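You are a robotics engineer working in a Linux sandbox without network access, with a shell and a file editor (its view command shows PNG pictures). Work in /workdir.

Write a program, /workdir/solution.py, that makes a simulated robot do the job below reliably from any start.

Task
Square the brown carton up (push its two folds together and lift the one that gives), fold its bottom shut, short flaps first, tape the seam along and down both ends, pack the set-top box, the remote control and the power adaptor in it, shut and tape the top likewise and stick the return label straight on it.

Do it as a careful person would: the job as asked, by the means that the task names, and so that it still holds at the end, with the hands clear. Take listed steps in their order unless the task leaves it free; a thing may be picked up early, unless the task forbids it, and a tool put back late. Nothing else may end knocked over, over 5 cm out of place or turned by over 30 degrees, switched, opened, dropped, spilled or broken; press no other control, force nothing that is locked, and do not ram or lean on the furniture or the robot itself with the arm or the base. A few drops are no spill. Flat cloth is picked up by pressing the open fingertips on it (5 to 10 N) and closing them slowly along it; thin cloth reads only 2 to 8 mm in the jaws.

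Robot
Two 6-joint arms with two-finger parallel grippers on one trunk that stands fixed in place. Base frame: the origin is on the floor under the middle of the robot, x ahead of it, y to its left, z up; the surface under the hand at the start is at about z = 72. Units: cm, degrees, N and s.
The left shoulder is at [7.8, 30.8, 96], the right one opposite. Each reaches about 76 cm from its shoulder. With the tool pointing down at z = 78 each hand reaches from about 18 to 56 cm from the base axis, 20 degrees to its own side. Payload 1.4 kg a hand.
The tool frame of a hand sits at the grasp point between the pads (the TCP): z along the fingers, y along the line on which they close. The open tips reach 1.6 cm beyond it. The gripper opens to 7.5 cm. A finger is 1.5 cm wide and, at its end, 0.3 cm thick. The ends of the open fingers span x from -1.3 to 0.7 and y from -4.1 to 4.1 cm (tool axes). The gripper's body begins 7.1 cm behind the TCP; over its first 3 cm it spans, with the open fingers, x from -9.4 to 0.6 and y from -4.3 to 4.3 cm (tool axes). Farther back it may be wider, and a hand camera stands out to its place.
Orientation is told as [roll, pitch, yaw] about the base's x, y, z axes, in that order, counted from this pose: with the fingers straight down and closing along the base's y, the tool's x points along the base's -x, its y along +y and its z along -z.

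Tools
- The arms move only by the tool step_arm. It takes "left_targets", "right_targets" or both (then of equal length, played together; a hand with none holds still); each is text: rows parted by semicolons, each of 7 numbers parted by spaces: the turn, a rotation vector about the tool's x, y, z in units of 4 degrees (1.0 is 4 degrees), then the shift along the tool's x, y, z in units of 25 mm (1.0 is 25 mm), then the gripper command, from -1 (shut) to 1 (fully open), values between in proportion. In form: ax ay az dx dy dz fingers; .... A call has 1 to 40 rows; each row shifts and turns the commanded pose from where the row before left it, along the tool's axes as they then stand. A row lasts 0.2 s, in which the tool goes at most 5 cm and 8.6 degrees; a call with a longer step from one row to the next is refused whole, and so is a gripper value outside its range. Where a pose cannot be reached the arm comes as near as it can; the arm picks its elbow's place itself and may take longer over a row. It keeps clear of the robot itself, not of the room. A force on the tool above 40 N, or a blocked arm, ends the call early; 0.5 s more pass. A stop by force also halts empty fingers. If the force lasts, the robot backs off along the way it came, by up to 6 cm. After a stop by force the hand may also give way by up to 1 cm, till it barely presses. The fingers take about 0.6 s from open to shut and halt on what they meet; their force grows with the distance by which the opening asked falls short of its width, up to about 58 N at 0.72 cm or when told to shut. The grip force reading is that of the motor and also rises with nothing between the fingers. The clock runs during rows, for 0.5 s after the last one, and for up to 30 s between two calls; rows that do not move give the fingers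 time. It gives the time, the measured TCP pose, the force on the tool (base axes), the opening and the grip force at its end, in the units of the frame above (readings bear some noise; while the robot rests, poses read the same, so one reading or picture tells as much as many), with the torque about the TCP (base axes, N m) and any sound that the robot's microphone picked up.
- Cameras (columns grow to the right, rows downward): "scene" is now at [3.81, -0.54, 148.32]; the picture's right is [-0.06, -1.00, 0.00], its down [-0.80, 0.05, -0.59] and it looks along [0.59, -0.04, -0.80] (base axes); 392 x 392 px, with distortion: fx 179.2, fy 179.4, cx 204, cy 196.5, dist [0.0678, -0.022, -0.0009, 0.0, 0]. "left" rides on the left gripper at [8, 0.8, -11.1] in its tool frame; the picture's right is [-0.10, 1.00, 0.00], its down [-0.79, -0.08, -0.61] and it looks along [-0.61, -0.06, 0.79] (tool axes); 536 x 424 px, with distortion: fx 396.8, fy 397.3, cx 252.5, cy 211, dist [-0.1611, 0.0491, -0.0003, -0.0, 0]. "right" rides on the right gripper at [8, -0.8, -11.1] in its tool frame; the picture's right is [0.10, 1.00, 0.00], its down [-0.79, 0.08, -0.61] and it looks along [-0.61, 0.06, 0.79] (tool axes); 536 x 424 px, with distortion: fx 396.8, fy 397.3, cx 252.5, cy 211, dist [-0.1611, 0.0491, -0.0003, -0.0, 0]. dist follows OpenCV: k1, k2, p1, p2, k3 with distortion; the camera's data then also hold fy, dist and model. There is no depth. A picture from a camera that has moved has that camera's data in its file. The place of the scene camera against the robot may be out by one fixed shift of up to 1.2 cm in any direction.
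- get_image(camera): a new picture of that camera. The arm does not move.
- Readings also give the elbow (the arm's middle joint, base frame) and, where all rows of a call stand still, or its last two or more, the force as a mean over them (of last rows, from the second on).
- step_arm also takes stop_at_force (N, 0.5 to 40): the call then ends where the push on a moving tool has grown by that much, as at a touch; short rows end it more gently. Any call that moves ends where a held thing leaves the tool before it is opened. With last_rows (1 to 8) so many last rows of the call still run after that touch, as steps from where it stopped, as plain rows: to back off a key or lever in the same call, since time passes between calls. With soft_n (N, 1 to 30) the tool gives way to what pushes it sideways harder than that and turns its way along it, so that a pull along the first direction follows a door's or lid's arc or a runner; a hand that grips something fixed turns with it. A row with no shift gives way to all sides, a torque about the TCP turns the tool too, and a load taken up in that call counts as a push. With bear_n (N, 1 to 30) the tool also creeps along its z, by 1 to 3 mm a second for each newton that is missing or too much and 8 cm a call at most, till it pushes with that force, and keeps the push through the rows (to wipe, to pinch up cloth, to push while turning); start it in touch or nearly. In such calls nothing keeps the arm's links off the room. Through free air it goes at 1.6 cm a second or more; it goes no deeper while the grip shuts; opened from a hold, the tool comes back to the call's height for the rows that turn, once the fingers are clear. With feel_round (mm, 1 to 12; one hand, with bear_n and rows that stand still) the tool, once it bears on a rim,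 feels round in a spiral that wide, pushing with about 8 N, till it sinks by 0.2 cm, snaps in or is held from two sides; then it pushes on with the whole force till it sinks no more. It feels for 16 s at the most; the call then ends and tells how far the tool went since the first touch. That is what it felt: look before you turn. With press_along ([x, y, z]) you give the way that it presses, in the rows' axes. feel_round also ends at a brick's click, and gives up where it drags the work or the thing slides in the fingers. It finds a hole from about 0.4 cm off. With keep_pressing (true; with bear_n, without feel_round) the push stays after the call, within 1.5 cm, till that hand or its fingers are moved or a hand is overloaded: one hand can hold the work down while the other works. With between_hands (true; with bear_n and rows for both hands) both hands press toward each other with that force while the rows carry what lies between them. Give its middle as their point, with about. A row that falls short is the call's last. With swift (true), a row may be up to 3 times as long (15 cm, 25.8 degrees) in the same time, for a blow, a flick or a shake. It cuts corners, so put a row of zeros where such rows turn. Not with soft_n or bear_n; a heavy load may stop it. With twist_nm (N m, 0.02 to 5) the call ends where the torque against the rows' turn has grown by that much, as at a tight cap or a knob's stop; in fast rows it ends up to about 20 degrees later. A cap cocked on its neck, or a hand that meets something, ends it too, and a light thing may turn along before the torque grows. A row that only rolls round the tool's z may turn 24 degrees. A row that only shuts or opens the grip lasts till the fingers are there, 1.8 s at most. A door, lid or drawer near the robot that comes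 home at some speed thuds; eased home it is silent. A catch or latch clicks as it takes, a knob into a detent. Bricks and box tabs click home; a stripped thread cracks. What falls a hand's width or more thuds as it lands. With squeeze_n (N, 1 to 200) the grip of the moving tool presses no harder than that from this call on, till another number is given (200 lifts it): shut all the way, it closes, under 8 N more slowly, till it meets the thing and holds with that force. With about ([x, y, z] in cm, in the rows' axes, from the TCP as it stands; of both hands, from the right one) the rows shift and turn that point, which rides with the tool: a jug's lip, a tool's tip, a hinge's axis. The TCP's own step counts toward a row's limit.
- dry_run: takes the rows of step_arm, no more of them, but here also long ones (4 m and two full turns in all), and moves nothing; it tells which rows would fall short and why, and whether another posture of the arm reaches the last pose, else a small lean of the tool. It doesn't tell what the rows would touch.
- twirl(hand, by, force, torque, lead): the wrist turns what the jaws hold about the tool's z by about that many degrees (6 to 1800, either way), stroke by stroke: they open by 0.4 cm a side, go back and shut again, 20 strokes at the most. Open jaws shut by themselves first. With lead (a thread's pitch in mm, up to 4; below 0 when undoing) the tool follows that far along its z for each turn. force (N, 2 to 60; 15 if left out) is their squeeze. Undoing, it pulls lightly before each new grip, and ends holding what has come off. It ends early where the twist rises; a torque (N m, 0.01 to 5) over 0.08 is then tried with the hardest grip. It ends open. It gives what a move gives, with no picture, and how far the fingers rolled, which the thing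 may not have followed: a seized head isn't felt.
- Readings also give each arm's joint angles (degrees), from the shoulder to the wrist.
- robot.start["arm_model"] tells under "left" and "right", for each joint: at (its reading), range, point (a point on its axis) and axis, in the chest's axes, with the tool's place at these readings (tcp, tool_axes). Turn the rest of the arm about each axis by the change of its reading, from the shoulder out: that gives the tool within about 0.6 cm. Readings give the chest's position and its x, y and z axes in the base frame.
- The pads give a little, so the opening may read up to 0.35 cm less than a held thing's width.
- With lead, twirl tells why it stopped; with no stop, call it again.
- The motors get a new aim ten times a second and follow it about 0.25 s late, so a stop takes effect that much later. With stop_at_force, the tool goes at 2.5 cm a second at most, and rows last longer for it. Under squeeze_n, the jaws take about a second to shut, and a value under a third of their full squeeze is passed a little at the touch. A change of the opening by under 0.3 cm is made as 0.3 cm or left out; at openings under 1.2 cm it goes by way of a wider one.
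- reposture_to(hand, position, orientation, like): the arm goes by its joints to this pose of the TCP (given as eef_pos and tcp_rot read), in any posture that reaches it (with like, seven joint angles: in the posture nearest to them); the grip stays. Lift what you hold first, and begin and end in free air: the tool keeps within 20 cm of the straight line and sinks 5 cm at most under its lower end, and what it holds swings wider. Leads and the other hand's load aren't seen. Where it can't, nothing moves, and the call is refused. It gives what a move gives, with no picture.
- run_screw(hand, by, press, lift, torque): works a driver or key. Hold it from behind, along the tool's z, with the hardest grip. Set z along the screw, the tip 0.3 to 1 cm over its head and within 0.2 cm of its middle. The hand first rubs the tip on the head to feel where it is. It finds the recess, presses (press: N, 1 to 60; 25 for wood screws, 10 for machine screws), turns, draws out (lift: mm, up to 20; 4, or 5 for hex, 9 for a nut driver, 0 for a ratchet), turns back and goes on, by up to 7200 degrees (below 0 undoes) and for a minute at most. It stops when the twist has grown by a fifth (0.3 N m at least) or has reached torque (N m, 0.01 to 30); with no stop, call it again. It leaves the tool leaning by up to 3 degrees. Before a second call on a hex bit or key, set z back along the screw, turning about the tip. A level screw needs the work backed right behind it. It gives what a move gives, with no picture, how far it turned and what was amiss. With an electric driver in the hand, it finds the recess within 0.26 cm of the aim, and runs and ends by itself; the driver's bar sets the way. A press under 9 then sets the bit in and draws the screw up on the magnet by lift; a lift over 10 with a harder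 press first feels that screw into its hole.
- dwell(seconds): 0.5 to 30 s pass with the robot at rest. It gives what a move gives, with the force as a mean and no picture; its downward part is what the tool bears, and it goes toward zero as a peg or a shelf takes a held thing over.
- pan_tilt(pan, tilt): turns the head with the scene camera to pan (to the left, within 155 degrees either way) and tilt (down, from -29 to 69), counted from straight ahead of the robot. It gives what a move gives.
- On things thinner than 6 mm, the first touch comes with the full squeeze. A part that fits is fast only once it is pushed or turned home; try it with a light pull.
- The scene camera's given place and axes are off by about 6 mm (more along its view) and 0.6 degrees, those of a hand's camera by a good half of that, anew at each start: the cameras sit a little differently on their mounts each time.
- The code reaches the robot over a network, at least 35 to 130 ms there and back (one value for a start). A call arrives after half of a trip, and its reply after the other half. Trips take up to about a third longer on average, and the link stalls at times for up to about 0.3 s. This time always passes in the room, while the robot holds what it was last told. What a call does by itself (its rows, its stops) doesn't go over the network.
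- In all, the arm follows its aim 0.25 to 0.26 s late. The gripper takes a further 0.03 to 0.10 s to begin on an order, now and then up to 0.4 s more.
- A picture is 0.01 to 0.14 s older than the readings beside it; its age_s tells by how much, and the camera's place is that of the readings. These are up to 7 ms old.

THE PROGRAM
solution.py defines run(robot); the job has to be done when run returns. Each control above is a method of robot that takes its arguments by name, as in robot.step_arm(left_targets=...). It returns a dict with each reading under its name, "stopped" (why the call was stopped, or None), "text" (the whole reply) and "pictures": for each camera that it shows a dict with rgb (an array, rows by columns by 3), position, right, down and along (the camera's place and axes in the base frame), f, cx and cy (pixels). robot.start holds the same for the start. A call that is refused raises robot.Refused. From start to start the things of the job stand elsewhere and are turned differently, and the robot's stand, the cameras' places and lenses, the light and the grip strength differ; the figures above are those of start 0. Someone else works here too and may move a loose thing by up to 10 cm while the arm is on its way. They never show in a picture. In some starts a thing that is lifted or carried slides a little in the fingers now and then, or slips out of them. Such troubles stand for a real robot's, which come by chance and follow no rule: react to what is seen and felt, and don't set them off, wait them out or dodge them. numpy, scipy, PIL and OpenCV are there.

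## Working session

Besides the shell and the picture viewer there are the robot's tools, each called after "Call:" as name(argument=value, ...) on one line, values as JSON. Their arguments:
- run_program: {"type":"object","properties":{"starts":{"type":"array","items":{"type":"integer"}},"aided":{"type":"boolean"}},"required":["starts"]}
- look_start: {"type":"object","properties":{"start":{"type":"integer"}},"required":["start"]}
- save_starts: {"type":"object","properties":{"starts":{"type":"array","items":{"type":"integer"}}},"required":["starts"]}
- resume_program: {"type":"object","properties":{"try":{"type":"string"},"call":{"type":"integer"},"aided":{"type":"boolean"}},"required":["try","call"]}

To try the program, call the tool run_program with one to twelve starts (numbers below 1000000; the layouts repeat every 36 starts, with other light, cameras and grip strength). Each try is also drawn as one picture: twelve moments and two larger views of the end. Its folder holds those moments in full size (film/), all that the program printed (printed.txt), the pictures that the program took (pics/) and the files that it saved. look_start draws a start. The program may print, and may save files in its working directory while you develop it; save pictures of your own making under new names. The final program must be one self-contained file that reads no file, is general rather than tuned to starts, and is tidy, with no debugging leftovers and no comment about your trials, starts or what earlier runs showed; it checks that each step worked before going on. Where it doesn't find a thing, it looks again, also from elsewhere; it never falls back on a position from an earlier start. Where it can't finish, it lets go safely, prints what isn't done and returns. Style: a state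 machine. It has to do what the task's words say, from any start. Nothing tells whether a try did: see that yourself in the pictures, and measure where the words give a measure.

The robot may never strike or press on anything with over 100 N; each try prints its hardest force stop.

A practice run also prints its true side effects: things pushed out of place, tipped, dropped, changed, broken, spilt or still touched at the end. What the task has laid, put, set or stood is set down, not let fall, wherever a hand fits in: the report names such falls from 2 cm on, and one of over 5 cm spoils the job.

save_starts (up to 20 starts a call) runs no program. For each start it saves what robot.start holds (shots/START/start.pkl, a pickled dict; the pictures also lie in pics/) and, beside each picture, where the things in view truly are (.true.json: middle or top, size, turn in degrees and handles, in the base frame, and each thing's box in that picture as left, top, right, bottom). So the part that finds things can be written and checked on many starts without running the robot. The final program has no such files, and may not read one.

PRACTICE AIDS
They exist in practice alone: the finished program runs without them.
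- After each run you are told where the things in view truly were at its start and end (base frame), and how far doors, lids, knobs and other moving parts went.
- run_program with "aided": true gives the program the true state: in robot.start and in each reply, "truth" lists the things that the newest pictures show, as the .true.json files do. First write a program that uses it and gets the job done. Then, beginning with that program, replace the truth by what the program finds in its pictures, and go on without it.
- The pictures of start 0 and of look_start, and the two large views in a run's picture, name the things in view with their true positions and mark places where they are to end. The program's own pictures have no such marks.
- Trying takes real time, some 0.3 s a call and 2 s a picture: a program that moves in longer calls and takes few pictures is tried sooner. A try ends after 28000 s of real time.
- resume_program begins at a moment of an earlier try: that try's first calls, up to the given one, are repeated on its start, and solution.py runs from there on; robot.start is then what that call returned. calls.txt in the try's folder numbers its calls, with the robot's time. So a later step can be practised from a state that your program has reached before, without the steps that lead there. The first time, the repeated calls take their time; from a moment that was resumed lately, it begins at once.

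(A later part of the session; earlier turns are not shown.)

```bash
cd /workdir && cat src/things.py src/eyes.py
```

```text
# ---------------------------------------------------------------- the things of the job

def sheet(x0, x1, half_width, z0, z1):
    return [(x0, -half_width, z0), (x1, -half_width, z1), (x1, half_width, z1), (x0, half_width, z0)]


def neutral(view):
    """Grey, black and white, as against the green table and the brown card."""
    shade = 1 - ramp(view.light, 0.15, 0.55)
    pinkness, warmth = view.pinkness + 0.06 * shade, view.warmth - 0.14 * shade
    return ramp(pinkness, 0.03, 0.075) * ramp(-warmth, -0.11, -0.06) * ramp(view.warmth, -0.22, -0.15)


def white_look(view, point):
    """Printed white near a point, lit or in shadow: neutral and about as bright as the brightest thing close by."""
    def square(size):
        return np.ones((2 * round(0.5 * size * view.focal[0] / norm(point - view.at)) + 1,) * 2)

    light = cv2.morphologyEx(view.light, cv2.MORPH_CLOSE, square(0.8))
    likeness = neutral(view) * ramp(light / (cv2.dilate(light, square(2.5)) + 0.01), 0.6, 0.8) * ramp(light, 0.55, 0.8)
    return Look(view, likeness, np.log(light + 0.1) + 3 * view.pinkness)


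class Thing:
    """A thing on the table: where it stands, its outline and bulk in its own frame, and how it looks."""

    name, yaws, spread = "", range(0, 180, 6), (2.0, 2.0, 8.0)
    height, floor, footing = TABLE, TABLE, 6.0

    def __init__(self, at=(50, -15, 0), yaw=0.0):
        self.at, self.yaw, self.known = level(at), yaw, False

    @property
    def R(self):
        return turn(Z, self.yaw)

    def but(self, **changes):
        other = copy.copy(self)
        vars(other).update(changes)
        return other

    def shifted(self, numbers):
        """A copy, changed by the numbers of a fit."""
        return self.but(at=self.at + level(numbers), yaw=self.yaw + numbers[2])

    def outline(self):
        return np.concatenate([block.faces() for block in self.bulk()])

    def faces(self):
        return self.at + self.outline() @ self.R.T

    def blocks(self):
        return [block.placed(self.at, self.R) for block in self.bulk()]

    def balls(self, step=3.0):
        return np.concatenate([block.balls(step) for block in self.blocks()])

    def towards(self, other, share):
        return self.but(at=self.at + share * (other.at - self.at), yaw=self.yaw + share * (other.yaw - self.yaw))

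    def way_from(self, other):
        """How far its corners lie from those of another placing."""
        return float(np.linalg.norm(self.faces() - other.faces(), axis=-1).max())


class Card(Thing):
    name = "carton"

    def look(self, view):
        return Look(view, ramp(view.warmth, 0.12, 0.19) * ramp(view.redness, 0.075, 0.115), view.warm)


class FlatCarton(Card):
    """Its x runs from the fold that stays down to the fold that gives."""

    yaws, height, footing = range(-170, 10, 3), 73.3, 12.0

    def outline(self):
        return np.array([sheet(-18.5, -3.5, 11.9, 72.75, 73.27), sheet(-3.5, 18.5, 12.4, 73.3, 73.3),
                         sheet(-18.5, 3.5, 12.4, 72.35, 72.35), sheet(3.5, 18.5, 11.9, 72.35, 72.85)])

    def bulk(self):
        return [Block.between((-18.5, -12.4, TABLE), (18.5, 12.4, 73.3))]


class Carton(Card):
    """The squared carton. Its x runs along the seams; each tumble takes it a quarter turn away from the robot.

    The flaps of the end that is up, or comes up next, are told in the order -x, +x, near, far: 0 is open, 90 shut."""

    LENGTH, WIDTH, DEPTH, SHORT_FLAP, LONG_FLAP = 22.1, 15.6, 9.6, 7.1, 7.6
    MIDDLES = (79.8, 84.45, 79.8, 77.15)
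    OUTWARD = (-X, X, Y, -Y)

    def __init__(self, at, yaw):
        super().__init__(at, yaw)
        self.tumbles, self.skew, self.flaps, self.spread = 0, 0.0, np.zeros(4), (2.0, 2.0, 6.0, 12.0)

    yaws = property(lambda self: self.yaw + np.arange(-40, 41, 5.0))
    height = property(lambda self: self.MIDDLES[self.tumbles])
    footing = property(lambda self: (7.0, 10.0, 14.0, 9.5)[self.tumbles])
    centre = property(lambda self: level(self.at, self.height))
    rim = property(lambda self: self.centre + self.DEPTH / 2 * Z)
    taped = property(lambda self: self.tumbles > 1 or self.flaps.min() == 90)
    along = property(lambda self: heading(self.yaw))
    away = property(lambda self: heading(self.yaw - 90))

    def shifted(self, numbers):
        other = super().shifted(numbers)
        if len(numbers) > 3 and not self.taped:
            other.skew = self.skew + numbers[3]
        return other

    def tumbled(self):
        return self.but(tumbles=self.tumbles + 1, skew=0.0 if self.taped else self.skew, flaps=np.zeros(4))

    def outline(self):
        half, faces = vec(self.LENGTH, self.WIDTH, self.DEPTH) / 2, []
        for k, out in enumerate(self.OUTWARD):
            edge, side = half * out, half * np.cross(Z, out)
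            faces.append([edge - side - half * Z, edge + side - half * Z, edge + side + half * Z, edge - side + half * Z])
            for up, angle in ((Z, self.flaps[k]), (-Z, 0 if self.tumbles < 2 else 90)):
                cos, sin, _ = heading(angle)
                hinge, flap = edge + half * up + 0.2 * sin * up, (self.SHORT_FLAP if k < 2 else self.LONG_FLAP) * (cos * up - sin * out)
                faces.append([hinge - side, hinge + side, hinge + side + flap, hinge - side + flap])
        (cos, sin, _), lying = heading(self.skew), 1 - self.tumbles % 2
        faces = np.array(faces) @ np.array([X, (-sin, cos, 0), Z]) @ turn(X, -90 * lying).T
        return faces + (self.height - lying * half[1] * (1 - cos)) * Z

    def bulk(self):
        corners = self.outline().reshape(-1, 3)
        return [Block.between(corners.min(0), corners.max(0))]

    def hinge(self, k):
        """The middle of a flap's hinge, the way out over its wall, and the flap's length."""
        out = self.R @ self.OUTWARD[k]
        return self.rim + out * (self.LENGTH if k < 2 else self.WIDTH) / 2, out, self.SHORT_FLAP if k < 2 else self.LONG_FLAP


class Item(Thing):
    """One of the things to pack: a box, known by its top face."""

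    size, jut, weight, middle = vec(0, 0, 0), 0.0, 1.0, Z

    @property
    def height(self):
        return self.floor + self.size[2]

    def outline(self):
        length, width = self.size[:2] / 2
        return np.array([sheet(-length, length, width, self.height, self.height)])

    def bulk(self):
        return [Block((self.floor + self.size[2] / 2) * Z, self.size + 2 * self.jut * X)]

    def look(self, view):
        return Look(view, neutral(view), view.pinkness)

    @property
    def width(self):
        return self.size[1]

    def holds(self):
        """The TCP's places and the tool's frames, in the thing's own frame, at which it can be pinched."""
        for side, lean, flip in itertools.product((0, 8, -8), (0, 12, -12, 25, -25, 40, -40, 55, -55), (1, -1)):
            R = axes(leaning(X, lean, Y, side), flip * X)
            depth = min(2.0, self.size[2] - 0.45 - abs(R[2, 0]) - 3 * abs(R[2, 1]))
            if depth > 0.8:
                yield (self.size[2] - depth) * Z + (0.8 * R[0, 2]) * X - R @ TIP, R


class SetTopBox(Item):
    name, size, weight = "set-top box", vec(11, 5.6, 2.8), 1.5

    def look(self, view):
        return Look(view, neutral(view) * ramp(-view.light, -1.05, -0.8), view.pinkness - 0.2 * view.light)


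class Remote(Item):
    name, size, weight = "remote control", vec(13.5, 3.8, 2), 0.8


class Adaptor(Item):
    """Its prongs jut out of one end."""

    name, size, jut, weight = "power adaptor", vec(6.2, 4.2, 3), 1.7, 0.8

    def look(self, view):
        return white_look(view, level(self.at, self.height))


class Gun(Thing):
    """The tape gun on its side; its x runs from the handle to the roller."""

    name, yaws, height, spread = "tape gun", range(-90, 90, 4), 75.5, (2.0, 2.0, 5.0)
    BALLS = np.array([*[(a, -1.7, 0, 1.8) for a in range(-14, -1, 2)], (9, -2.5, 0, 3.2), (13.5, -4.5, 0, 2.7),
                      *[(*(vec(4.1, 1.1, z) + 4.2 * heading(a)), 1.1) for a in range(0, 360, 30) for z in (-1.8, 1.8)]])
    MIDDLE, ROLLER, HANDLE = 74.9, vec(14.15, -5.1, 0), vec(-5, -1.7, -0.3)
    TAPING = axes(leaning(-X, 15), X)
    width, weight, middle = 2.2, 5.0, vec(1.5, 0.1, 2.9)

    def holds(self):
        """The hold for taping, then those for carrying."""
        for R in (self.TAPING, *(axes(leaning(-X, lean), -X) for lean in (0, 12, 24, 36))):
            yield self.HANDLE + (self.MIDDLE - TABLE) * Z, R

    def balls(self, step=None):
        return placed(self.BALLS, level(self.at, self.MIDDLE), self.R)

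    def outline(self):
        hub = [np.array(sheet(-3.4, 3.4, 1.4, 77.4, 77.4)) @ turn(Z, a).T + (4.1, 1.1, 0) for a in range(0, 180, 45)]
        return np.r_[Block((-7.8, -1.85, self.MIDDLE), (12.8, 2.1, 2.6)).faces(), hub]

    def bulk(self):
        return [Block((-8.3, -1.7, self.MIDDLE), (14, 2.6, 3)), Block((4.1, 1.1, self.MIDDLE), (10.4, 10.4, 5.8)),
                Block((11.5, -3.2, self.MIDDLE), (8, 6.5, 5.8))]

    def look(self, view):
        return Look(view, ramp(-view.warmth, 0.15, 0.3), -view.warm)


class Feeder(Thing):
    """Stands for the label on the feeder; its x runs from the label's free end into the feeder."""

    name, yaws, height, spread = "label feeder", range(-90, 90, 4), 79.5, (2.0, 2.0, 5.0)

    def outline(self):
        return np.array([sheet(-5, 5, 3, self.height, self.height)])

    def bulk(self):
        return [Block.between((-2.9, -6, TABLE), (9.2, 6, self.height))]

    def look(self, view):
        return white_look(view, level(self.at, self.height))


class Table:
    """The edges of the table and the leaflet that stands at its back."""

    def __init__(self, view):
        spots = plan_spots(TABLE)
        green = view.open & (np.abs(view.pinkness) < 0.05) & (np.abs(view.warmth) < 0.05) & (view.light > 0.55)
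        top = spots[patches(plan(view, green, TABLE), 100)]
        self.front, self.right = np.percentile(top[:, :2], 0.1, axis=0)
        self.back, self.left = np.percentile(top[:, :2], 99.9, axis=0)
        paper = plan(view, neutral(view) * (view.light > 0.6) * view.open, TABLE)
        paper = spots[patches(paper * (self.inside(spots) > 0.5) * (spots[..., 0] > self.front + 38), 150)]
        foot = paper[paper[:, 0] < paper[:, 0].min() + 8]
        self.leaflet = Block.between((foot[:, 0].min() - 0.5, foot[:, 1].min() - 1, TABLE), (120, foot[:, 1].max() + 1, 104))

    def inside(self, points):
        """How far points lie within the edges."""
        x, y = points[..., 0], points[..., 1]
        return np.min([x - self.front, self.back - x, self.left - y, y - self.right], 0)


def patches(image, area):
    """The patches of a plan that cover at least so many square centimetres."""
    mask = cv2.morphologyEx((image > 0.5).astype(np.uint8), cv2.MORPH_OPEN, np.ones((4, 4)))
    _, labels, stats, _ = cv2.connectedComponentsWithStats(mask)
    found = (labels > 0) & (stats[labels, cv2.CC_STAT_AREA] * PLAN_STEP ** 2 >= area)
    if not found.any():
        raise Trouble("the table is not in sight")
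    return found


def fitted(thing, looks, reaches=(2.5, 1.5, 1.0, 0.7, 0.5)):
    """The thing, set onto its edges in the looks."""
    def model(numbers):
        faces = thing.shifted(numbers).faces()
        return [look.view.local(faces) for look in looks]

    return thing.shifted(fit_edges(looks, model, thing.spread, reaches, 0.15)[0])


def searched(thing, look, allowed):
    """The thing at the place on the table where it fits a look best."""
    for _ in range(2):
        turned = {yaw: (thing.at, thing.shifted((0, 0, yaw - thing.yaw)).faces()) for yaw in thing.yaws}
        at, yaw = search_plan(look, turned, thing.height, allowed)
        thing = thing.shifted((*(at - thing.at)[:2], yaw - thing.yaw))
    return thing


# ---------------------------------------------------------------- the cameras

class Eyes:
    """Takes pictures and places them in the one frame that the cameras and the arms share."""

    FIX_SPREAD = {"scene": (0.5, 0.5, 0.6, 0.4, 0.4, 0.4), "left": (0.2,) * 3 + (0.25,) * 3, "right": (0.2,) * 3 + (0.25,) * 3}
    OFFSET_SPREAD = (1, 1, 1, 3, 2, 2)

    def __init__(self, arms):
        self.arms, self.mount, self.colour = arms, {}, {}
        self.fix = {camera: np.zeros(6) for camera in self.FIX_SPREAD}
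        for hand in SIDE:
            view, (p, R) = View(arms.robot.start["pictures"][hand]), arms.reading(hand)
            self.mount[hand] = (R.T @ (view.at - p), R.T @ view.R)

    def told(self, camera, view):
        """What the robot tells of a camera's place: the pose itself, or the arm's joint angles."""
        if camera == "scene":
            return view.at, view.R
        at, R = self.mount[camera]
        return solve_arm(camera, view.at - view.R @ R.T @ at, view.R @ R.T)[0]

    def place(self, camera, told, fix, offset):
        if camera == "scene":
            return told[0] + fix[:3], told[1] @ from_rotvec(fix[3:])
        (p, R), (at, mounted) = arm_pose(camera, told + offset), self.mount[camera]
        return p + R @ (at + fix[:3]), R @ mounted @ from_rotvec(fix[3:])

    def picture(self, camera):
        """A view in plain colours with the robot's own parts left out, and what was told of its place."""
        arms = self.arms
        view = View(arms.robot.get_image(camera=camera)["pictures"][camera])
        told = self.told(camera, view)
        view.at, view.R = self.place(camera, told, self.fix[camera], arms.offset.get(camera))
        for hand in SIDE:
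            aim = arms.now(hand)
            parts, held = arm_parts(hand, aim), placed(arms.load[hand].balls, aim.p, aim.R)
            view = view.without(parts[:3], 0.35) if hand == camera else view.without(parts, 0.9)
            view = view.without([held], 0.6)
        return view, told

    def view(self, camera):
        view = self.picture(camera)[0]
        if camera not in self.colour:
            self.learn_colour(camera, [view])
        view.balance(self.colour[camera])
        return view

    def learn_colour(self, camera, views):
        colours = [colour for colour in (view.table_colour() for view in views) if colour is not None]
        if not colours:
            raise Trouble(f"the {camera} camera does not see the table")
        self.colour[camera] = np.median(colours, 0)

    def aim_at(self, hand, target, eye, roll=0.0):
        """The pose of a hand whose camera looks from eye, with the target clear of the fingers."""
        along = unit(target - eye)
        right = unit(np.cross(Z, target - shoulder(hand)))
        right = unit(right - (right @ along) * along)
        camera = turn(along, roll) @ np.column_stack([right, np.cross(along, right), along]) @ turn(X, -9)
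        R = camera @ self.mount[hand][1].T
        return Aim(eye - R @ self.mount[hand][0], R, WIDEST)

    def lookouts(self, hand, target, blocks, count, distances=(27, 40), slopes=(35, 85)):
        """Free poses from which a hand sees the target, as unlike each other as can be."""
        rng, found, other = np.random.default_rng(0), [], self.arms.balls(OTHER[hand])
        for _ in range(4000):
            way, slope = heading(bearing(shoulder(hand) - target) + rng.uniform(-80, 80)), heading(rng.uniform(*slopes))
            aim = self.aim_at(hand, target, target + rng.uniform(*distances) * (slope[0] * way + slope[1] * Z), rng.uniform(-70, 70))
            if margin(hand, aim) > 8 and room(hand, aim, blocks, other=other) > 1.5:
                found.append(aim)
            if len(found) == 8 * count:
                break
        if len(found) < count:
            raise Trouble(f"the {hand} hand finds no place to look from")
        angles, picked = np.array([solve_arm(hand, aim.p, aim.R)[0] for aim in found]), [0]
        while len(picked) < count:
            picked.append(int(cdist(angles, angles[picked]).min(1).argmax()))
        return [found[k] for k in sorted(picked, key=lambda k: angles[k, 5])]

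    def calibrate(self, flat, blocks):
        """Lets both hands look at the flat carton from many sides; finds the joints' offsets and the cameras' errors.

        Returns the carton as it lies in the shared frame, or None if the pictures do not agree."""
        arms, shots = self.arms, [("scene", *self.picture("scene"))]
        for hand in SIDE:
            for aim in self.lookouts(hand, level(flat.at, flat.height), blocks, 8):
                arms.travel({hand: aim}, blocks)
                shots.append((hand, *self.picture(hand)))
            arms.travel({hand: rest_aim(hand)}, blocks)
            self.learn_colour(hand, [view for camera, view, _ in shots if camera == hand])
        shots.append(("scene", *self.picture("scene")))
        for camera, view, _ in shots:
            view.balance(self.colour[camera])
        looks = [flat.look(view) for _, view, _ in shots]
        if fitted(flat, looks[:1]).way_from(fitted(flat, looks[-1:], (4, 3, 2, 1, 0.6))) > 0.6:
            return None

        def unpack(numbers):
            parts = np.split(numbers[3:], 5)
            return dict(zip(self.FIX_SPREAD, parts)), dict(zip(SIDE, parts[3:]))

        def model(numbers):
            (fix, offset), faces = unpack(numbers), flat.shifted(numbers).faces()
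            places = [self.place(camera, told, fix[camera], offset.get(camera)) for camera, _, told in shots]
            return [(faces - at) @ R for at, R in places]

        spread = np.concatenate([(2, 2, 3), *self.FIX_SPREAD.values(), self.OFFSET_SPREAD, self.OFFSET_SPREAD])
        numbers, _, agreeing = fit_edges(looks, model, spread, (6, 5, 4, 3, 2, 1.2, 0.8, 0.6, 0.6), 0.12)
        if min(sum(n >= 12 for n, shot in zip(agreeing, shots) if shot[0] == hand) for hand in SIDE) < 6:
            return None
        self.fix, arms.offset = unpack(numbers)
        for hand in SIDE:
            arms.resync(hand)
        return flat.shifted(numbers)
```

```bash
cd /workdir && cat src/bench.py src/ways.py src/plans.py
```

```text
# ---------------------------------------------------------------- knowing where things are

class Moved(Trouble):
    """A thing is no longer where it was when the move was planned."""


class Bench:
    """What is known of the table and the things on it, and the ways to look at them and get to them."""

    def __init__(self, robot):
        self.arms = Arms(robot)
        self.eyes = Eyes(self.arms)
        self.table, self.carton, self.gun, self.feeder = None, FlatCarton(), Gun(), Feeder()
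        self.items, self.held, self.reserved = [SetTopBox(), Remote(), Adaptor()], {}, []

    def things(self):
        """The things that stand on the table."""
        held = [thing for thing, _ in self.held.values()]
        return [thing for thing in (self.carton, self.gun, self.feeder, *self.items) if thing.floor == TABLE and thing not in held]

    def others(self, *but):
        return [self.table.leaflet] + [block for thing in self.things() if thing.known and thing not in but for block in thing.blocks()]

    def obstacles(self, *but):
        if self.table is None:
            return [Block.between((0, -200, 0), (200, 200, TABLE + 10))]
        beside = Block.between((self.table.front + 5, -200, 0), (200, self.table.right - 8, TABLE + 14))
        return [TABLE_TOP, beside, *self.others(*but)]

    def rest(self, *hands):
        self.arms.travel({hand: rest_aim(hand) for hand in hands or SIDE}, self.obstacles())

    def views(self, *hands):
        return [self.eyes.view(camera) for camera in ("scene", *hands)]

    def cleared(self, view, thing):
        """A view without the other things that could hide a thing or be taken for it."""
        known = [other for other in self.things() if other.known and other is not thing]
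        if isinstance(thing, Card):
            known = [other for other in known if other is self.gun or norm(other.at - view.at) < norm(thing.at - view.at)]
        blocks = [block for other in known if other is not self.carton for block in other.blocks()] + [self.table.leaflet] * (thing.name != "carton")
        view = view.without([block.balls(50) for block in blocks], 0.2)
        if self.carton in known and isinstance(self.carton, Carton):
            look = self.carton.look(view)
            view.open &= ~(look.cover(self.carton.faces()) & (cv2.morphologyEx(look.likeness, cv2.MORPH_CLOSE, np.ones((7, 7))) > 0.3))
        return view

    def best_fit(self, guesses, views, within):
        """Of some guesses at a thing, the one that fits the views best within some distance of its place; and how well."""
        spots, found = plan_spots(TABLE), []
        for guess in guesses:
            allowed = (self.table.inside(spots) > -1) & (np.linalg.norm(spots - level(guess.at, TABLE), axis=-1) < within)
            looks = [guess.look(view) for view in views]
            above = [look for look in looks[1:] if look.view.at[2] > guess.height + 14 and look.agreement(guess.faces())[0] > 0.3]
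            starts = [guess] * guess.known + [searched(guess, look, allowed) for look in looks[:1] + above]
            for k, start in enumerate(starts):
                if all(start.way_from(before) > 2 for before in starts[:k]):
                    thing = fitted(start, looks)
                    seen, filled = np.array([look.agreement(thing.faces()) for look in looks]).T
                    found.append((sum(look.score(thing.faces()) for look in looks), seen @ filled / max(seen.sum(), 0.5), thing))
        return max(found, key=lambda entry: entry[0])[:0:-1]

    def spot(self, thing, views, guesses=None, within=14.0):
        """Brings what is known of a thing up to date, if the views show it."""
        views = [self.cleared(view, thing) for view in views]
        found, quality = self.best_fit(guesses or [thing], views, within if thing.known else 200)
        if quality >= 0.5:
            thing.__class__, thing.__dict__ = type(found), dict(vars(found), known=True)
        return quality >= 0.5

    def locate(self, thing, views, guesses=None):
        """Finds a thing in the views, or else anywhere on the table with the arms out of the way, or else from close by."""
        if self.spot(thing, views, guesses):
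            return
        self.rest()
        views = self.views()
        if self.spot(thing, views, guesses, 200):
            return
        for hand in SIDE:
            if hand not in self.held:
                target = level(thing.at, TABLE) if thing.known else vec(self.table.front + 25, self.table.left - 44 + 24 * SIDE[hand], TABLE)
                for aim in self.eyes.lookouts(hand, target, self.obstacles(), 2, (30, 48), (25, 80)):
                    self.arms.travel({hand: aim}, self.obstacles())
                    if self.spot(thing, [self.eyes.view(hand)], guesses, 200):
                        return
                self.rest(hand)
        raise Trouble(f"the {thing.name} is not to be seen")

    def look_round(self, guesses=None):
        """Finds the carton, and any other thing that is seen to have left its place."""
        views = self.views()
        self.locate(self.carton, views, guesses)
        for thing in self.things()[1:]:
            seen, filled = thing.look(self.cleared(views[0], thing)).agreement(thing.faces())
            if seen > 0.6 and filled < 0.45:
                self.spot(thing, views)

    def come_to(self, thing, aims, touched=()):
        """Brings the hands to their aims near a thing and looks once more at it."""
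        before = thing.but()
        self.arms.travel(aims, self.obstacles(*touched))
        self.arms.settle(*aims)
        if not self.spot(thing, self.views(*aims)):
            raise Trouble(f"the {thing.name} is not to be seen")
        if thing.way_from(before) > 3:
            raise Moved(f"the {thing.name} has been moved")


# ---------------------------------------------------------------- the ways of the hands round the carton

class Grasp:
    """A hand's hold on a thing: the TCP's place and the tool's frame, both in the thing's own frame."""

    def __init__(self, hand, point, R):
        self.hand, self.point, self.R = hand, point, R

    def aim(self, thing, gap):
        return Aim(level(thing.at, thing.floor) + thing.R @ self.point, thing.R @ self.R, gap)

    def hover(self, thing, gap):
        return self.aim(thing, gap).but(7 * Z)

    def load(self, thing):
        aim = self.aim(thing, 0)
        return Load(placed(thing.balls(), -aim.R.T @ aim.p, aim.R.T), thing.weight, self.R.T @ (thing.middle - self.point))


def dragging_aim(thing, point, R, up=0.0, push=0.0):
    """A fingertip on the top of a thing, at a point of the thing's own frame."""
    return tip_at(level(thing.at, thing.height + 0.7 * abs(R[2, 0]) + up) + thing.R @ point, R, push=-push * Z)


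def squaring_aim(hand, flat, pitch, slide, angle, push=0.0, raised=0.0):
    """A fingertip at one fold of the flat carton as the other fold rises by an angle and the whole slides along."""
    along = heading(flat.yaw)
    rise = 15 * heading(angle)
    chord = unit(vec(22, 0, 0) + rise)
    start = flat.at + TABLE * Z + (slide * np.interp(angle, (35, 50, 70, 90, 100), (0, 0.25, 0.58, 0.92, 1)) - 18.5) * along
    lift = np.interp(angle, (8, 35, 90, 112), (0, 1.0, 0.8, 0.3))
    if hand == "left":
        lean, tip = np.interp(angle, (50, 70, 90, 112), (30, 35, 45, 52)), start - 0.3 * along + (0.3 + lift) * Z
        force = push * (chord[0] * along + chord[1] * (lift > 0) * Z)
    else:
        lean, tip = np.interp(angle, (114, 137), (20, 8)), start + (22.5 + rise[0]) * along + max(rise[1] + lift - 0.4, 0.1) * Z
        force = -push * (chord[0] * along + chord[1] * Z)
    R = turn(Z, flat.yaw + 90) @ turn(X, -lean) @ turn(Y, -pitch) @ DOWN
    return tip_at(tip + raised * Z, R, push=force)


class Stage:
    """The carton on its way to a goal, which may lie a tumble ahead: its yaw, tilt and bulk, and where it is held.

    For a tumble it is held near and low, so that its weight keeps the far edge on the table."""

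    TIPPING, SLIDING = ((0, 3.3, -0.5), (0, 4.5, -2.8), (0, 2.8, -2.5)), (-1.5, 1.0, -1.5, 0.8)

    def __init__(self, carton, goal, share):
        tips, step, bulk = goal.tumbles > carton.tumbles, carton.towards(goal, share), carton.bulk()[0]
        self.yaw, self.tilt = step.yaw, 90 * share * tips
        R = step.R @ turn(X, self.tilt)
        middle = bulk.centre - carton.height * Z
        centre = level(step.at, TABLE + np.abs(R[2]) @ bulk.size / 2 - R[2] @ middle - 0.3 * (self.tilt > 70))
        self.bulk = Block(middle, bulk.size).placed(centre, R)
        self.point = centre + R @ (self.TIPPING[carton.tumbles] if tips else self.SLIDING[carton.tumbles] * Z)


def stages(carton, goal):
    return [Stage(carton, goal, share) for share in np.linspace(0, 1, 7)]


def clamp_aim(hand, R, stage, off=0.0, push=0.0):
    """The end of a finger's back on an end wall, turning half as far as the carton. R is told in the carton's frame."""
    out = SIDE[hand] * heading(stage.yaw)
    R = turn(Z, stage.yaw) @ turn(X, stage.tilt / 2) @ R
    return tip_at(stage.point + (Carton.LENGTH / 2 + 0.15 + off) * out, R, push=-push * out)


def flap_aim(carton, k, R, angle, off=0.0, push=0.0):
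    """A fingertip on the outer face of a flap, near its free edge."""
    hinge, out, length = carton.hinge(k)
    cos, sin, _ = heading(angle)
    normal = cos * out + sin * Z
    thickness = 0.25 + 0.8 * abs(R[:, 0] @ normal) + 0.3 * abs(R[:, 1] @ normal)
    reach = length - np.interp(angle, (15, 40, 90, 120), (1.7, 1.2, 1.7, 1.4))
    point = hinge + reach * (cos * Z - sin * out) + (off + thickness) * normal
    return tip_at(point - 1.3 * (k < 2) * carton.away, R, push=-push * normal)


SHORT_FLAPS, LONG_FLAPS = {"left": 1, "right": 0}, {"left": 3, "right": 2}
SHORT_FOLD = ((6, 3), (14, 5), (24, 6), (36, 6), (50, 6), (70, 6), (90, 6), (110, 6), (128, 6), (140, 6), (148, 6))
LONG_FOLD = ((6, 4), (14, 7), (24, 8), (36, 8), (50, 8), (65, 8), (80, 8), (90, 9))


def flap_block(carton, k, angle, inward):
    """A flap, made thicker on its inner or its outer side."""
    hinge, out, length = carton.hinge(k)
    cos, sin, _ = heading(angle)
    R = np.column_stack([cos * out + sin * Z, np.cross(Z, out), cos * Z - sin * out])
    return Block(hinge + R @ (-1 if inward else 0.7, 0, length / 2), (2, carton.WIDTH if k < 2 else carton.LENGTH, length), R)


TAPE_START = ((-15, 0, -10, 0, 0), (-12.4, 0, -10, 4, 0), (-12.4, 4.8, -10, 4, 0), (-12, 6.3, -10, 1, 0), (-11, 6.6, -8, 0, 0),
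              (-10.3, 6.3, -8, 0, 2), (-10, 6.3, -8, 0, 5), (1, 6.3, 0, 0, 6))
TAPE_END = ((7, 6.3, 10, 0, 6), (10.8, 6.3, 22, 0, 5), (11, 6.3, 30, 0, 0), (12.6, 5.6, 40, 0, 0), (12.4, 4.5, 45, -2, 0),
            (12.4, 4.3, 45, -4, 0), (12.4, 0, 47, -4, 0))
TAPE_CUT = ((12.4, 0, 42, -4, 0), (12.4, 0, 37, -4, 0), (12.6, 0, 37, 0, 0), (15, 0.5, 37, 0, 0), (15, 9, 30, 0, 0))


def roller_aim(carton, along, up, lean, forward=0.0, down=0.0):
    """The hand that has the gun's roller at a point from the carton's middle, the handle leant along the seam."""
    cos, sin, _ = heading(lean)
    gun = np.column_stack([-cos * Z - sin * carton.along, sin * Z - cos * carton.along, -carton.away])
    grip, R = gun @ (Gun.HANDLE - Gun.ROLLER), gun @ Gun.TAPING
    return Aim(carton.centre + along * carton.along + up * Z + grip, R, 0.0, forward * carton.along - down * Z, -R.T @ grip)


def straddle_aim(carton, R, up, push=0.0):
    """Open fingers on both long flaps, by the end of the seam."""
    return tip_at(carton.rim + 8.5 * carton.along + up * Z, R, np.interp(up, (0.7, 3.7), (4.5, 5.5)), -push * Z)


def steady_aim(carton, R, up, push=0.0):
    """A fingertip on the far flap, out of the gun's way."""
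    return tip_at(carton.rim + 6 * carton.along + 5.8 * carton.away + (0.4 + up) * Z, R, push=-push * Z)


def packed(item, carton, along, across, floor, flip):
    return item.but(at=carton.at + along * carton.along + across * carton.away, yaw=carton.yaw + flip, floor=floor)


def packing_way(grasp, place, carton, lean, gap=0.0):
    """The hand's way down the middle of the open carton and then aside to an item's place, leant off the far flap."""
    last = grasp.aim(place, gap)
    last = tip_at(last.tip + math.sin(math.radians(lean)) * place.width / 2 * Z, turn(carton.along, -lean) @ last.R, gap)
    across = (place.at - carton.at) @ carton.away
    top = carton.rim[2] + carton.LONG_FLAP + 1.5 - place.floor
    middle = -(across - 0.2 * lean) * carton.away
    return [last.but(middle + top * Z), last.but(middle + 6 * Z), last.but(4 * Z), last]


def carton_walls(carton):
    """The four walls of the upright carton, each with its open flap."""
    blocks = []
    for k in range(4):
        hinge, out, length = carton.hinge(k)
        size = (0.3, carton.WIDTH if k < 2 else carton.LENGTH, length + carton.DEPTH)
        blocks.append(Block(hinge + (length - carton.DEPTH) / 2 * Z + 0.9 * (k > 1) * out, size, turn(Z, bearing(out))))
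    return blocks


# ---------------------------------------------------------------- choosing places and postures

class Planner(Bench):
    """Chooses places for the things and postures for the hands; each plan ends with the room that it leaves."""

    def frames(self, options, trials, blocks, enough=1.2):
        """For each hand the first tool frame with enough room, else the best.

        trials(hand, R) lists the aims of a move, each with the blocks that the fingertips touch then."""
        chosen, stands, least = {}, itertools.repeat(None), np.inf
        for hand, frames in options.items():
            chosen[hand], spare = best_of(frames, lambda R: (room(hand, aim, blocks, touched, other=other)
                                                             for (aim, touched), other in zip(trials(hand, R), stands)), enough)
            stands, least = [arm_balls(hand, aim) for aim, _ in trials(hand, chosen[hand])], min(least, spare)
        return chosen, least

    def space(self, thing, place):
        """How far a thing would stay from the others at a place."""
        return clearance(place.balls(), [STAND, *self.reserved, *self.others(thing)])

    def places(self, thing, xs, ys, yaws, cost, gap, real=None):
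        """The free ones of some places for a thing, the cheapest first."""
        places = sorted((thing.but(at=vec(x, y, 0), yaw=yaw) for x in xs for y in ys for yaw in yaws), key=cost)
        return (place for place in places if self.table.inside(place.at) > place.footing and self.space(real or thing, place) >= gap)

    def plan_squaring(self, flat):
        """The hands' pitches and how far the carton is to slide."""
        blocks, plans = self.obstacles(self.carton)[1:], []

        def spares(hand, pitch, slide):
            away = 1.5 * SIDE[hand] * heading(flat.yaw)
            aims = [squaring_aim(hand, flat, pitch, slide, angle) for angle in (0, 112, 70, 137)[:3 if hand == "left" else 4]]
            for aim in aims + [aims[0].but(-away), aims[1].but(Z - 2 * away * (hand == "left"))]:
                yield min(room(hand, aim, blocks), hand_balls(aim, 3)[:, 2].min() - TABLE + 0.5)

        for slide in (10, 7, 12):
            found = {hand: best_of((0, 10, 20, 30), lambda pitch: spares(hand, pitch, slide), 1.2) for hand in SIDE}
            plans.append(({hand: pitch for hand, (pitch, _) in found.items()}, slide, min(1.2, *(s for _, s in found.values()))))
        return max(plans, key=lambda plan: plan[2])

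    def plan_drag(self, thing, goal, points):
        """points tells where each hand presses on the thing."""
        def trials(hand, R):
            for share, up in ((0, 0), (1, 0), (0.5, 0), (0, 5), (1, 5)):
                yield dragging_aim(thing.towards(goal, share), points[hand], R, up), [Block.between((0, -200, 0), (200, 200, thing.height))]

        options = {hand: postures(hand, thing.at, range(8, 76, 8), (0, 45, -45)) for hand in points}
        return self.frames(options, trials, self.obstacles(thing)[1:])

    def plan_clamp(self, carton, goal):
        """The frames of the hands that lead the carton to a goal."""
        way = stages(carton, goal)

        def trials(hand, R):
            for k, off, up in [(k, 0.3, 0) for k in (-1, 0, 3)] + [(k, 3, up) for k in (0, -1) for up in (0, 5)]:
                slab = Block(level(way[k].point, TABLE + 12.5), (Carton.LENGTH, 40, 25), turn(Z, way[k].yaw))
                yield clamp_aim(hand, R, way[k], off).but(up * Z), [slab]

        def options(hand):
            pitches = (45, 55, 35, 65, 25) if goal.tumbles > carton.tumbles else (10, 0, 20, 30, 40, -10, -20, 50, 60)
            for pitch, lean, flip in itertools.product(pitches, (40, 46, 35), (1, -1)):
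                yield turn(X, -pitch) @ axes(leaning(SIDE[hand] * X, lean), flip * Y)

        frames, spare = self.frames({hand: options(hand) for hand in SIDE}, trials, self.obstacles(self.carton))
        return frames, min(spare, *(clearance(stage.bulk.balls(4), [STAND, *self.others(self.carton)]) + 0.5 for stage in way[2:]))

    def plan_folding(self, carton, flaps):
        """flaps tells which hand folds which flap."""
        def trials(hand, R):
            k = flaps[hand]
            hinge, out, _ = carton.hinge(k)
            wall = Block(hinge - 6.2 * Z - out, (2, carton.WIDTH if k < 2 else carton.LENGTH, 10), turn(Z, bearing(out)))
            standing = [flap_block(carton, j, -8, False) for j in (2, 3) if k < 2]
            for angle in (140 if k < 2 else 92, 0, 45, 80):
                yield flap_aim(carton, k, R, angle), [flap_block(carton, k, angle, True), wall, *standing]
            yield flap_aim(carton, k, R, 0, 2.5).but(3 * Z), [flap_block(carton, k, 0, True), *standing]

        def frames(hand, k):
            hinge, out, _ = carton.hinge(k)
            if k < 2:
                return [axes(leaning(out, lean, -carton.away, pitch), -carton.away) for pitch in (19, 15, 24, 29) for lean in (9, 5, 14)]
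            return [R for R in postures(hand, hinge, range(20, 70, 7), (0, 30, -30, 60, -60, 90, -90)) if -0.85 < R[:, 2] @ out / -R[2, 2] < -0.3]

        return self.frames({hand: frames(hand, k) for hand, k in flaps.items()}, trials, self.obstacles(self.carton), 0.7 if flaps is SHORT_FLAPS else 1.2)

    def plan_taping(self, carton):
        """The left hand's frames while it straddles the seam and while it steadies the carton."""
        blocks, body = self.obstacles(self.carton, self.gun), [Block(carton.centre, (carton.LENGTH, carton.WIDTH, carton.DEPTH), carton.R)]
        gun = Grasp("right", *next(self.gun.holds())).load(self.gun).balls
        way = [roller_aim(carton, *row) for row in TAPE_START + TAPE_END + TAPE_CUT]
        gun_room = min(min(room("right", aim, blocks, held=gun), room("right", aim, body)) for aim in way)
        stands, half = [arm_balls("right", aim, gun) for aim in way], len(TAPE_START) - 1
        along = carton.along
        options = [axes(leaning(along, pitch, carton.away, side), along) for side in (0, 8, -8) for pitch in (42, 50, 58)]
        straddle, first = best_of(options, lambda R: (room("left", straddle_aim(carton, R, up), blocks, body, other=stands[k])
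                                                      for up, k in ((0.5, half), (7, 0), (4, half))), 1.0)
        steady, second = best_of(postures("left", carton.rim, range(36, 76, 8), (0, 30, -30, 60, -60, 90, -90)),
                                 lambda R: (room("left", steady_aim(carton, R, 0.3), blocks, body, other=stand)
                                            for stand in stands[:half - 1:-2]), 1.2)
        return straddle, steady, min(gun_room, first, second)

    def grasp_room(self, grasp, thing, place):
        """The room for a hand that takes a thing at a place, or leaves it there."""
        blocks, gap = self.obstacles(thing)[1:], min(WIDEST, thing.width + 3)
        spare = room(grasp.hand, grasp.aim(place, gap), blocks, [TABLE_TOP] * (thing is self.gun))
        return spare if spare < 0 else min(spare, room(grasp.hand, grasp.hover(place, gap), blocks))

    def plan_relay(self, thing, wanted, ideal):
        """A grasp that reaches a thing, and a place from which one of the wanted grasps can then take it."""
        firsts = [grasp for grasp in (Grasp(hand, *hold) for hold in thing.holds() for hand in SIDE) if self.grasp_room(grasp, thing, thing) > 0.3]
        for gap, spare in ((4, 1.2), (2, 0.6), (1, 0.3)) * bool(firsts):
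            for place in self.places(thing, np.arange(26, 58, 3), np.arange(-72, 12, 2), range(-180, 180, 15),
                                     lambda place: norm((place.at - ideal) * (0.5, 1, 0)) + abs(wrap(place.yaw - thing.yaw)) / 8, gap):
                if any(self.grasp_room(grasp, thing, place) > spare for grasp in wanted):
                    for grasp in firsts:
                        if self.grasp_room(grasp, thing, place) > spare / 2:
                            return grasp, place
        return None

    def plan_packing(self, item, grasp, carton):
        """The item's place in the carton and the hand's lean there. The adaptor goes on top of the set-top box."""
        floor = TABLE + 0.7 + SetTopBox.size[2] * isinstance(item, Adaptor)
        across, lean = (3.9, 9) if isinstance(item, Remote) else (-2.6, 0)
        under = self.items[0] if isinstance(item, Adaptor) and self.items[0].floor > TABLE else None
        middle = 0 if under is None else (under.at - carton.at) @ carton.along
        shifts = (0, 1, -1) if isinstance(item, Adaptor) else (0, 1, -1, 2, -2)
        places = [packed(item, carton, middle + along, across, floor, flip) for along in shifts for flip in (0, 180)]
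        blocks = self.obstacles(self.carton, item)[1:] + carton_walls(carton)
        place, spare = best_of(places, lambda place: (room(grasp.hand, aim, blocks) for aim in packing_way(grasp, place, carton, lean)[::-1]), 0.9)
        return place, lean, spare

    def packing_grasps(self, item, carton):
        """The grasps with which an item can be lowered into the carton."""
        grasps = [Grasp(hand, point, R) for point, R in item.holds() for hand in SIDE if R[2, 2] < -0.95]
        spares = [self.plan_packing(item, grasp, carton)[2] for grasp in grasps]
        return [grasp for grasp, spare in zip(grasps, spares) if spare > min(0.3, max(spares) - 0.3)], max(spares)

    def plan_station(self, carton, yaws, spare):
        """A place near the middle of the work area where a step has room and to which the carton can be led."""
        def cost(place):
            return norm(place.at - (45, -15, 0)) + abs(place.yaw - yaws[0]) / 3

        def spares(place):
            yield spare(place)
            yield self.plan_clamp(self.carton, place)[1]

        places = itertools.islice(self.places(carton, np.arange(39, 56, 2), np.arange(-35, -6, 2), yaws, cost, 1.5, self.carton), 60)
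        return best_of(places, spares, 0.7)
```

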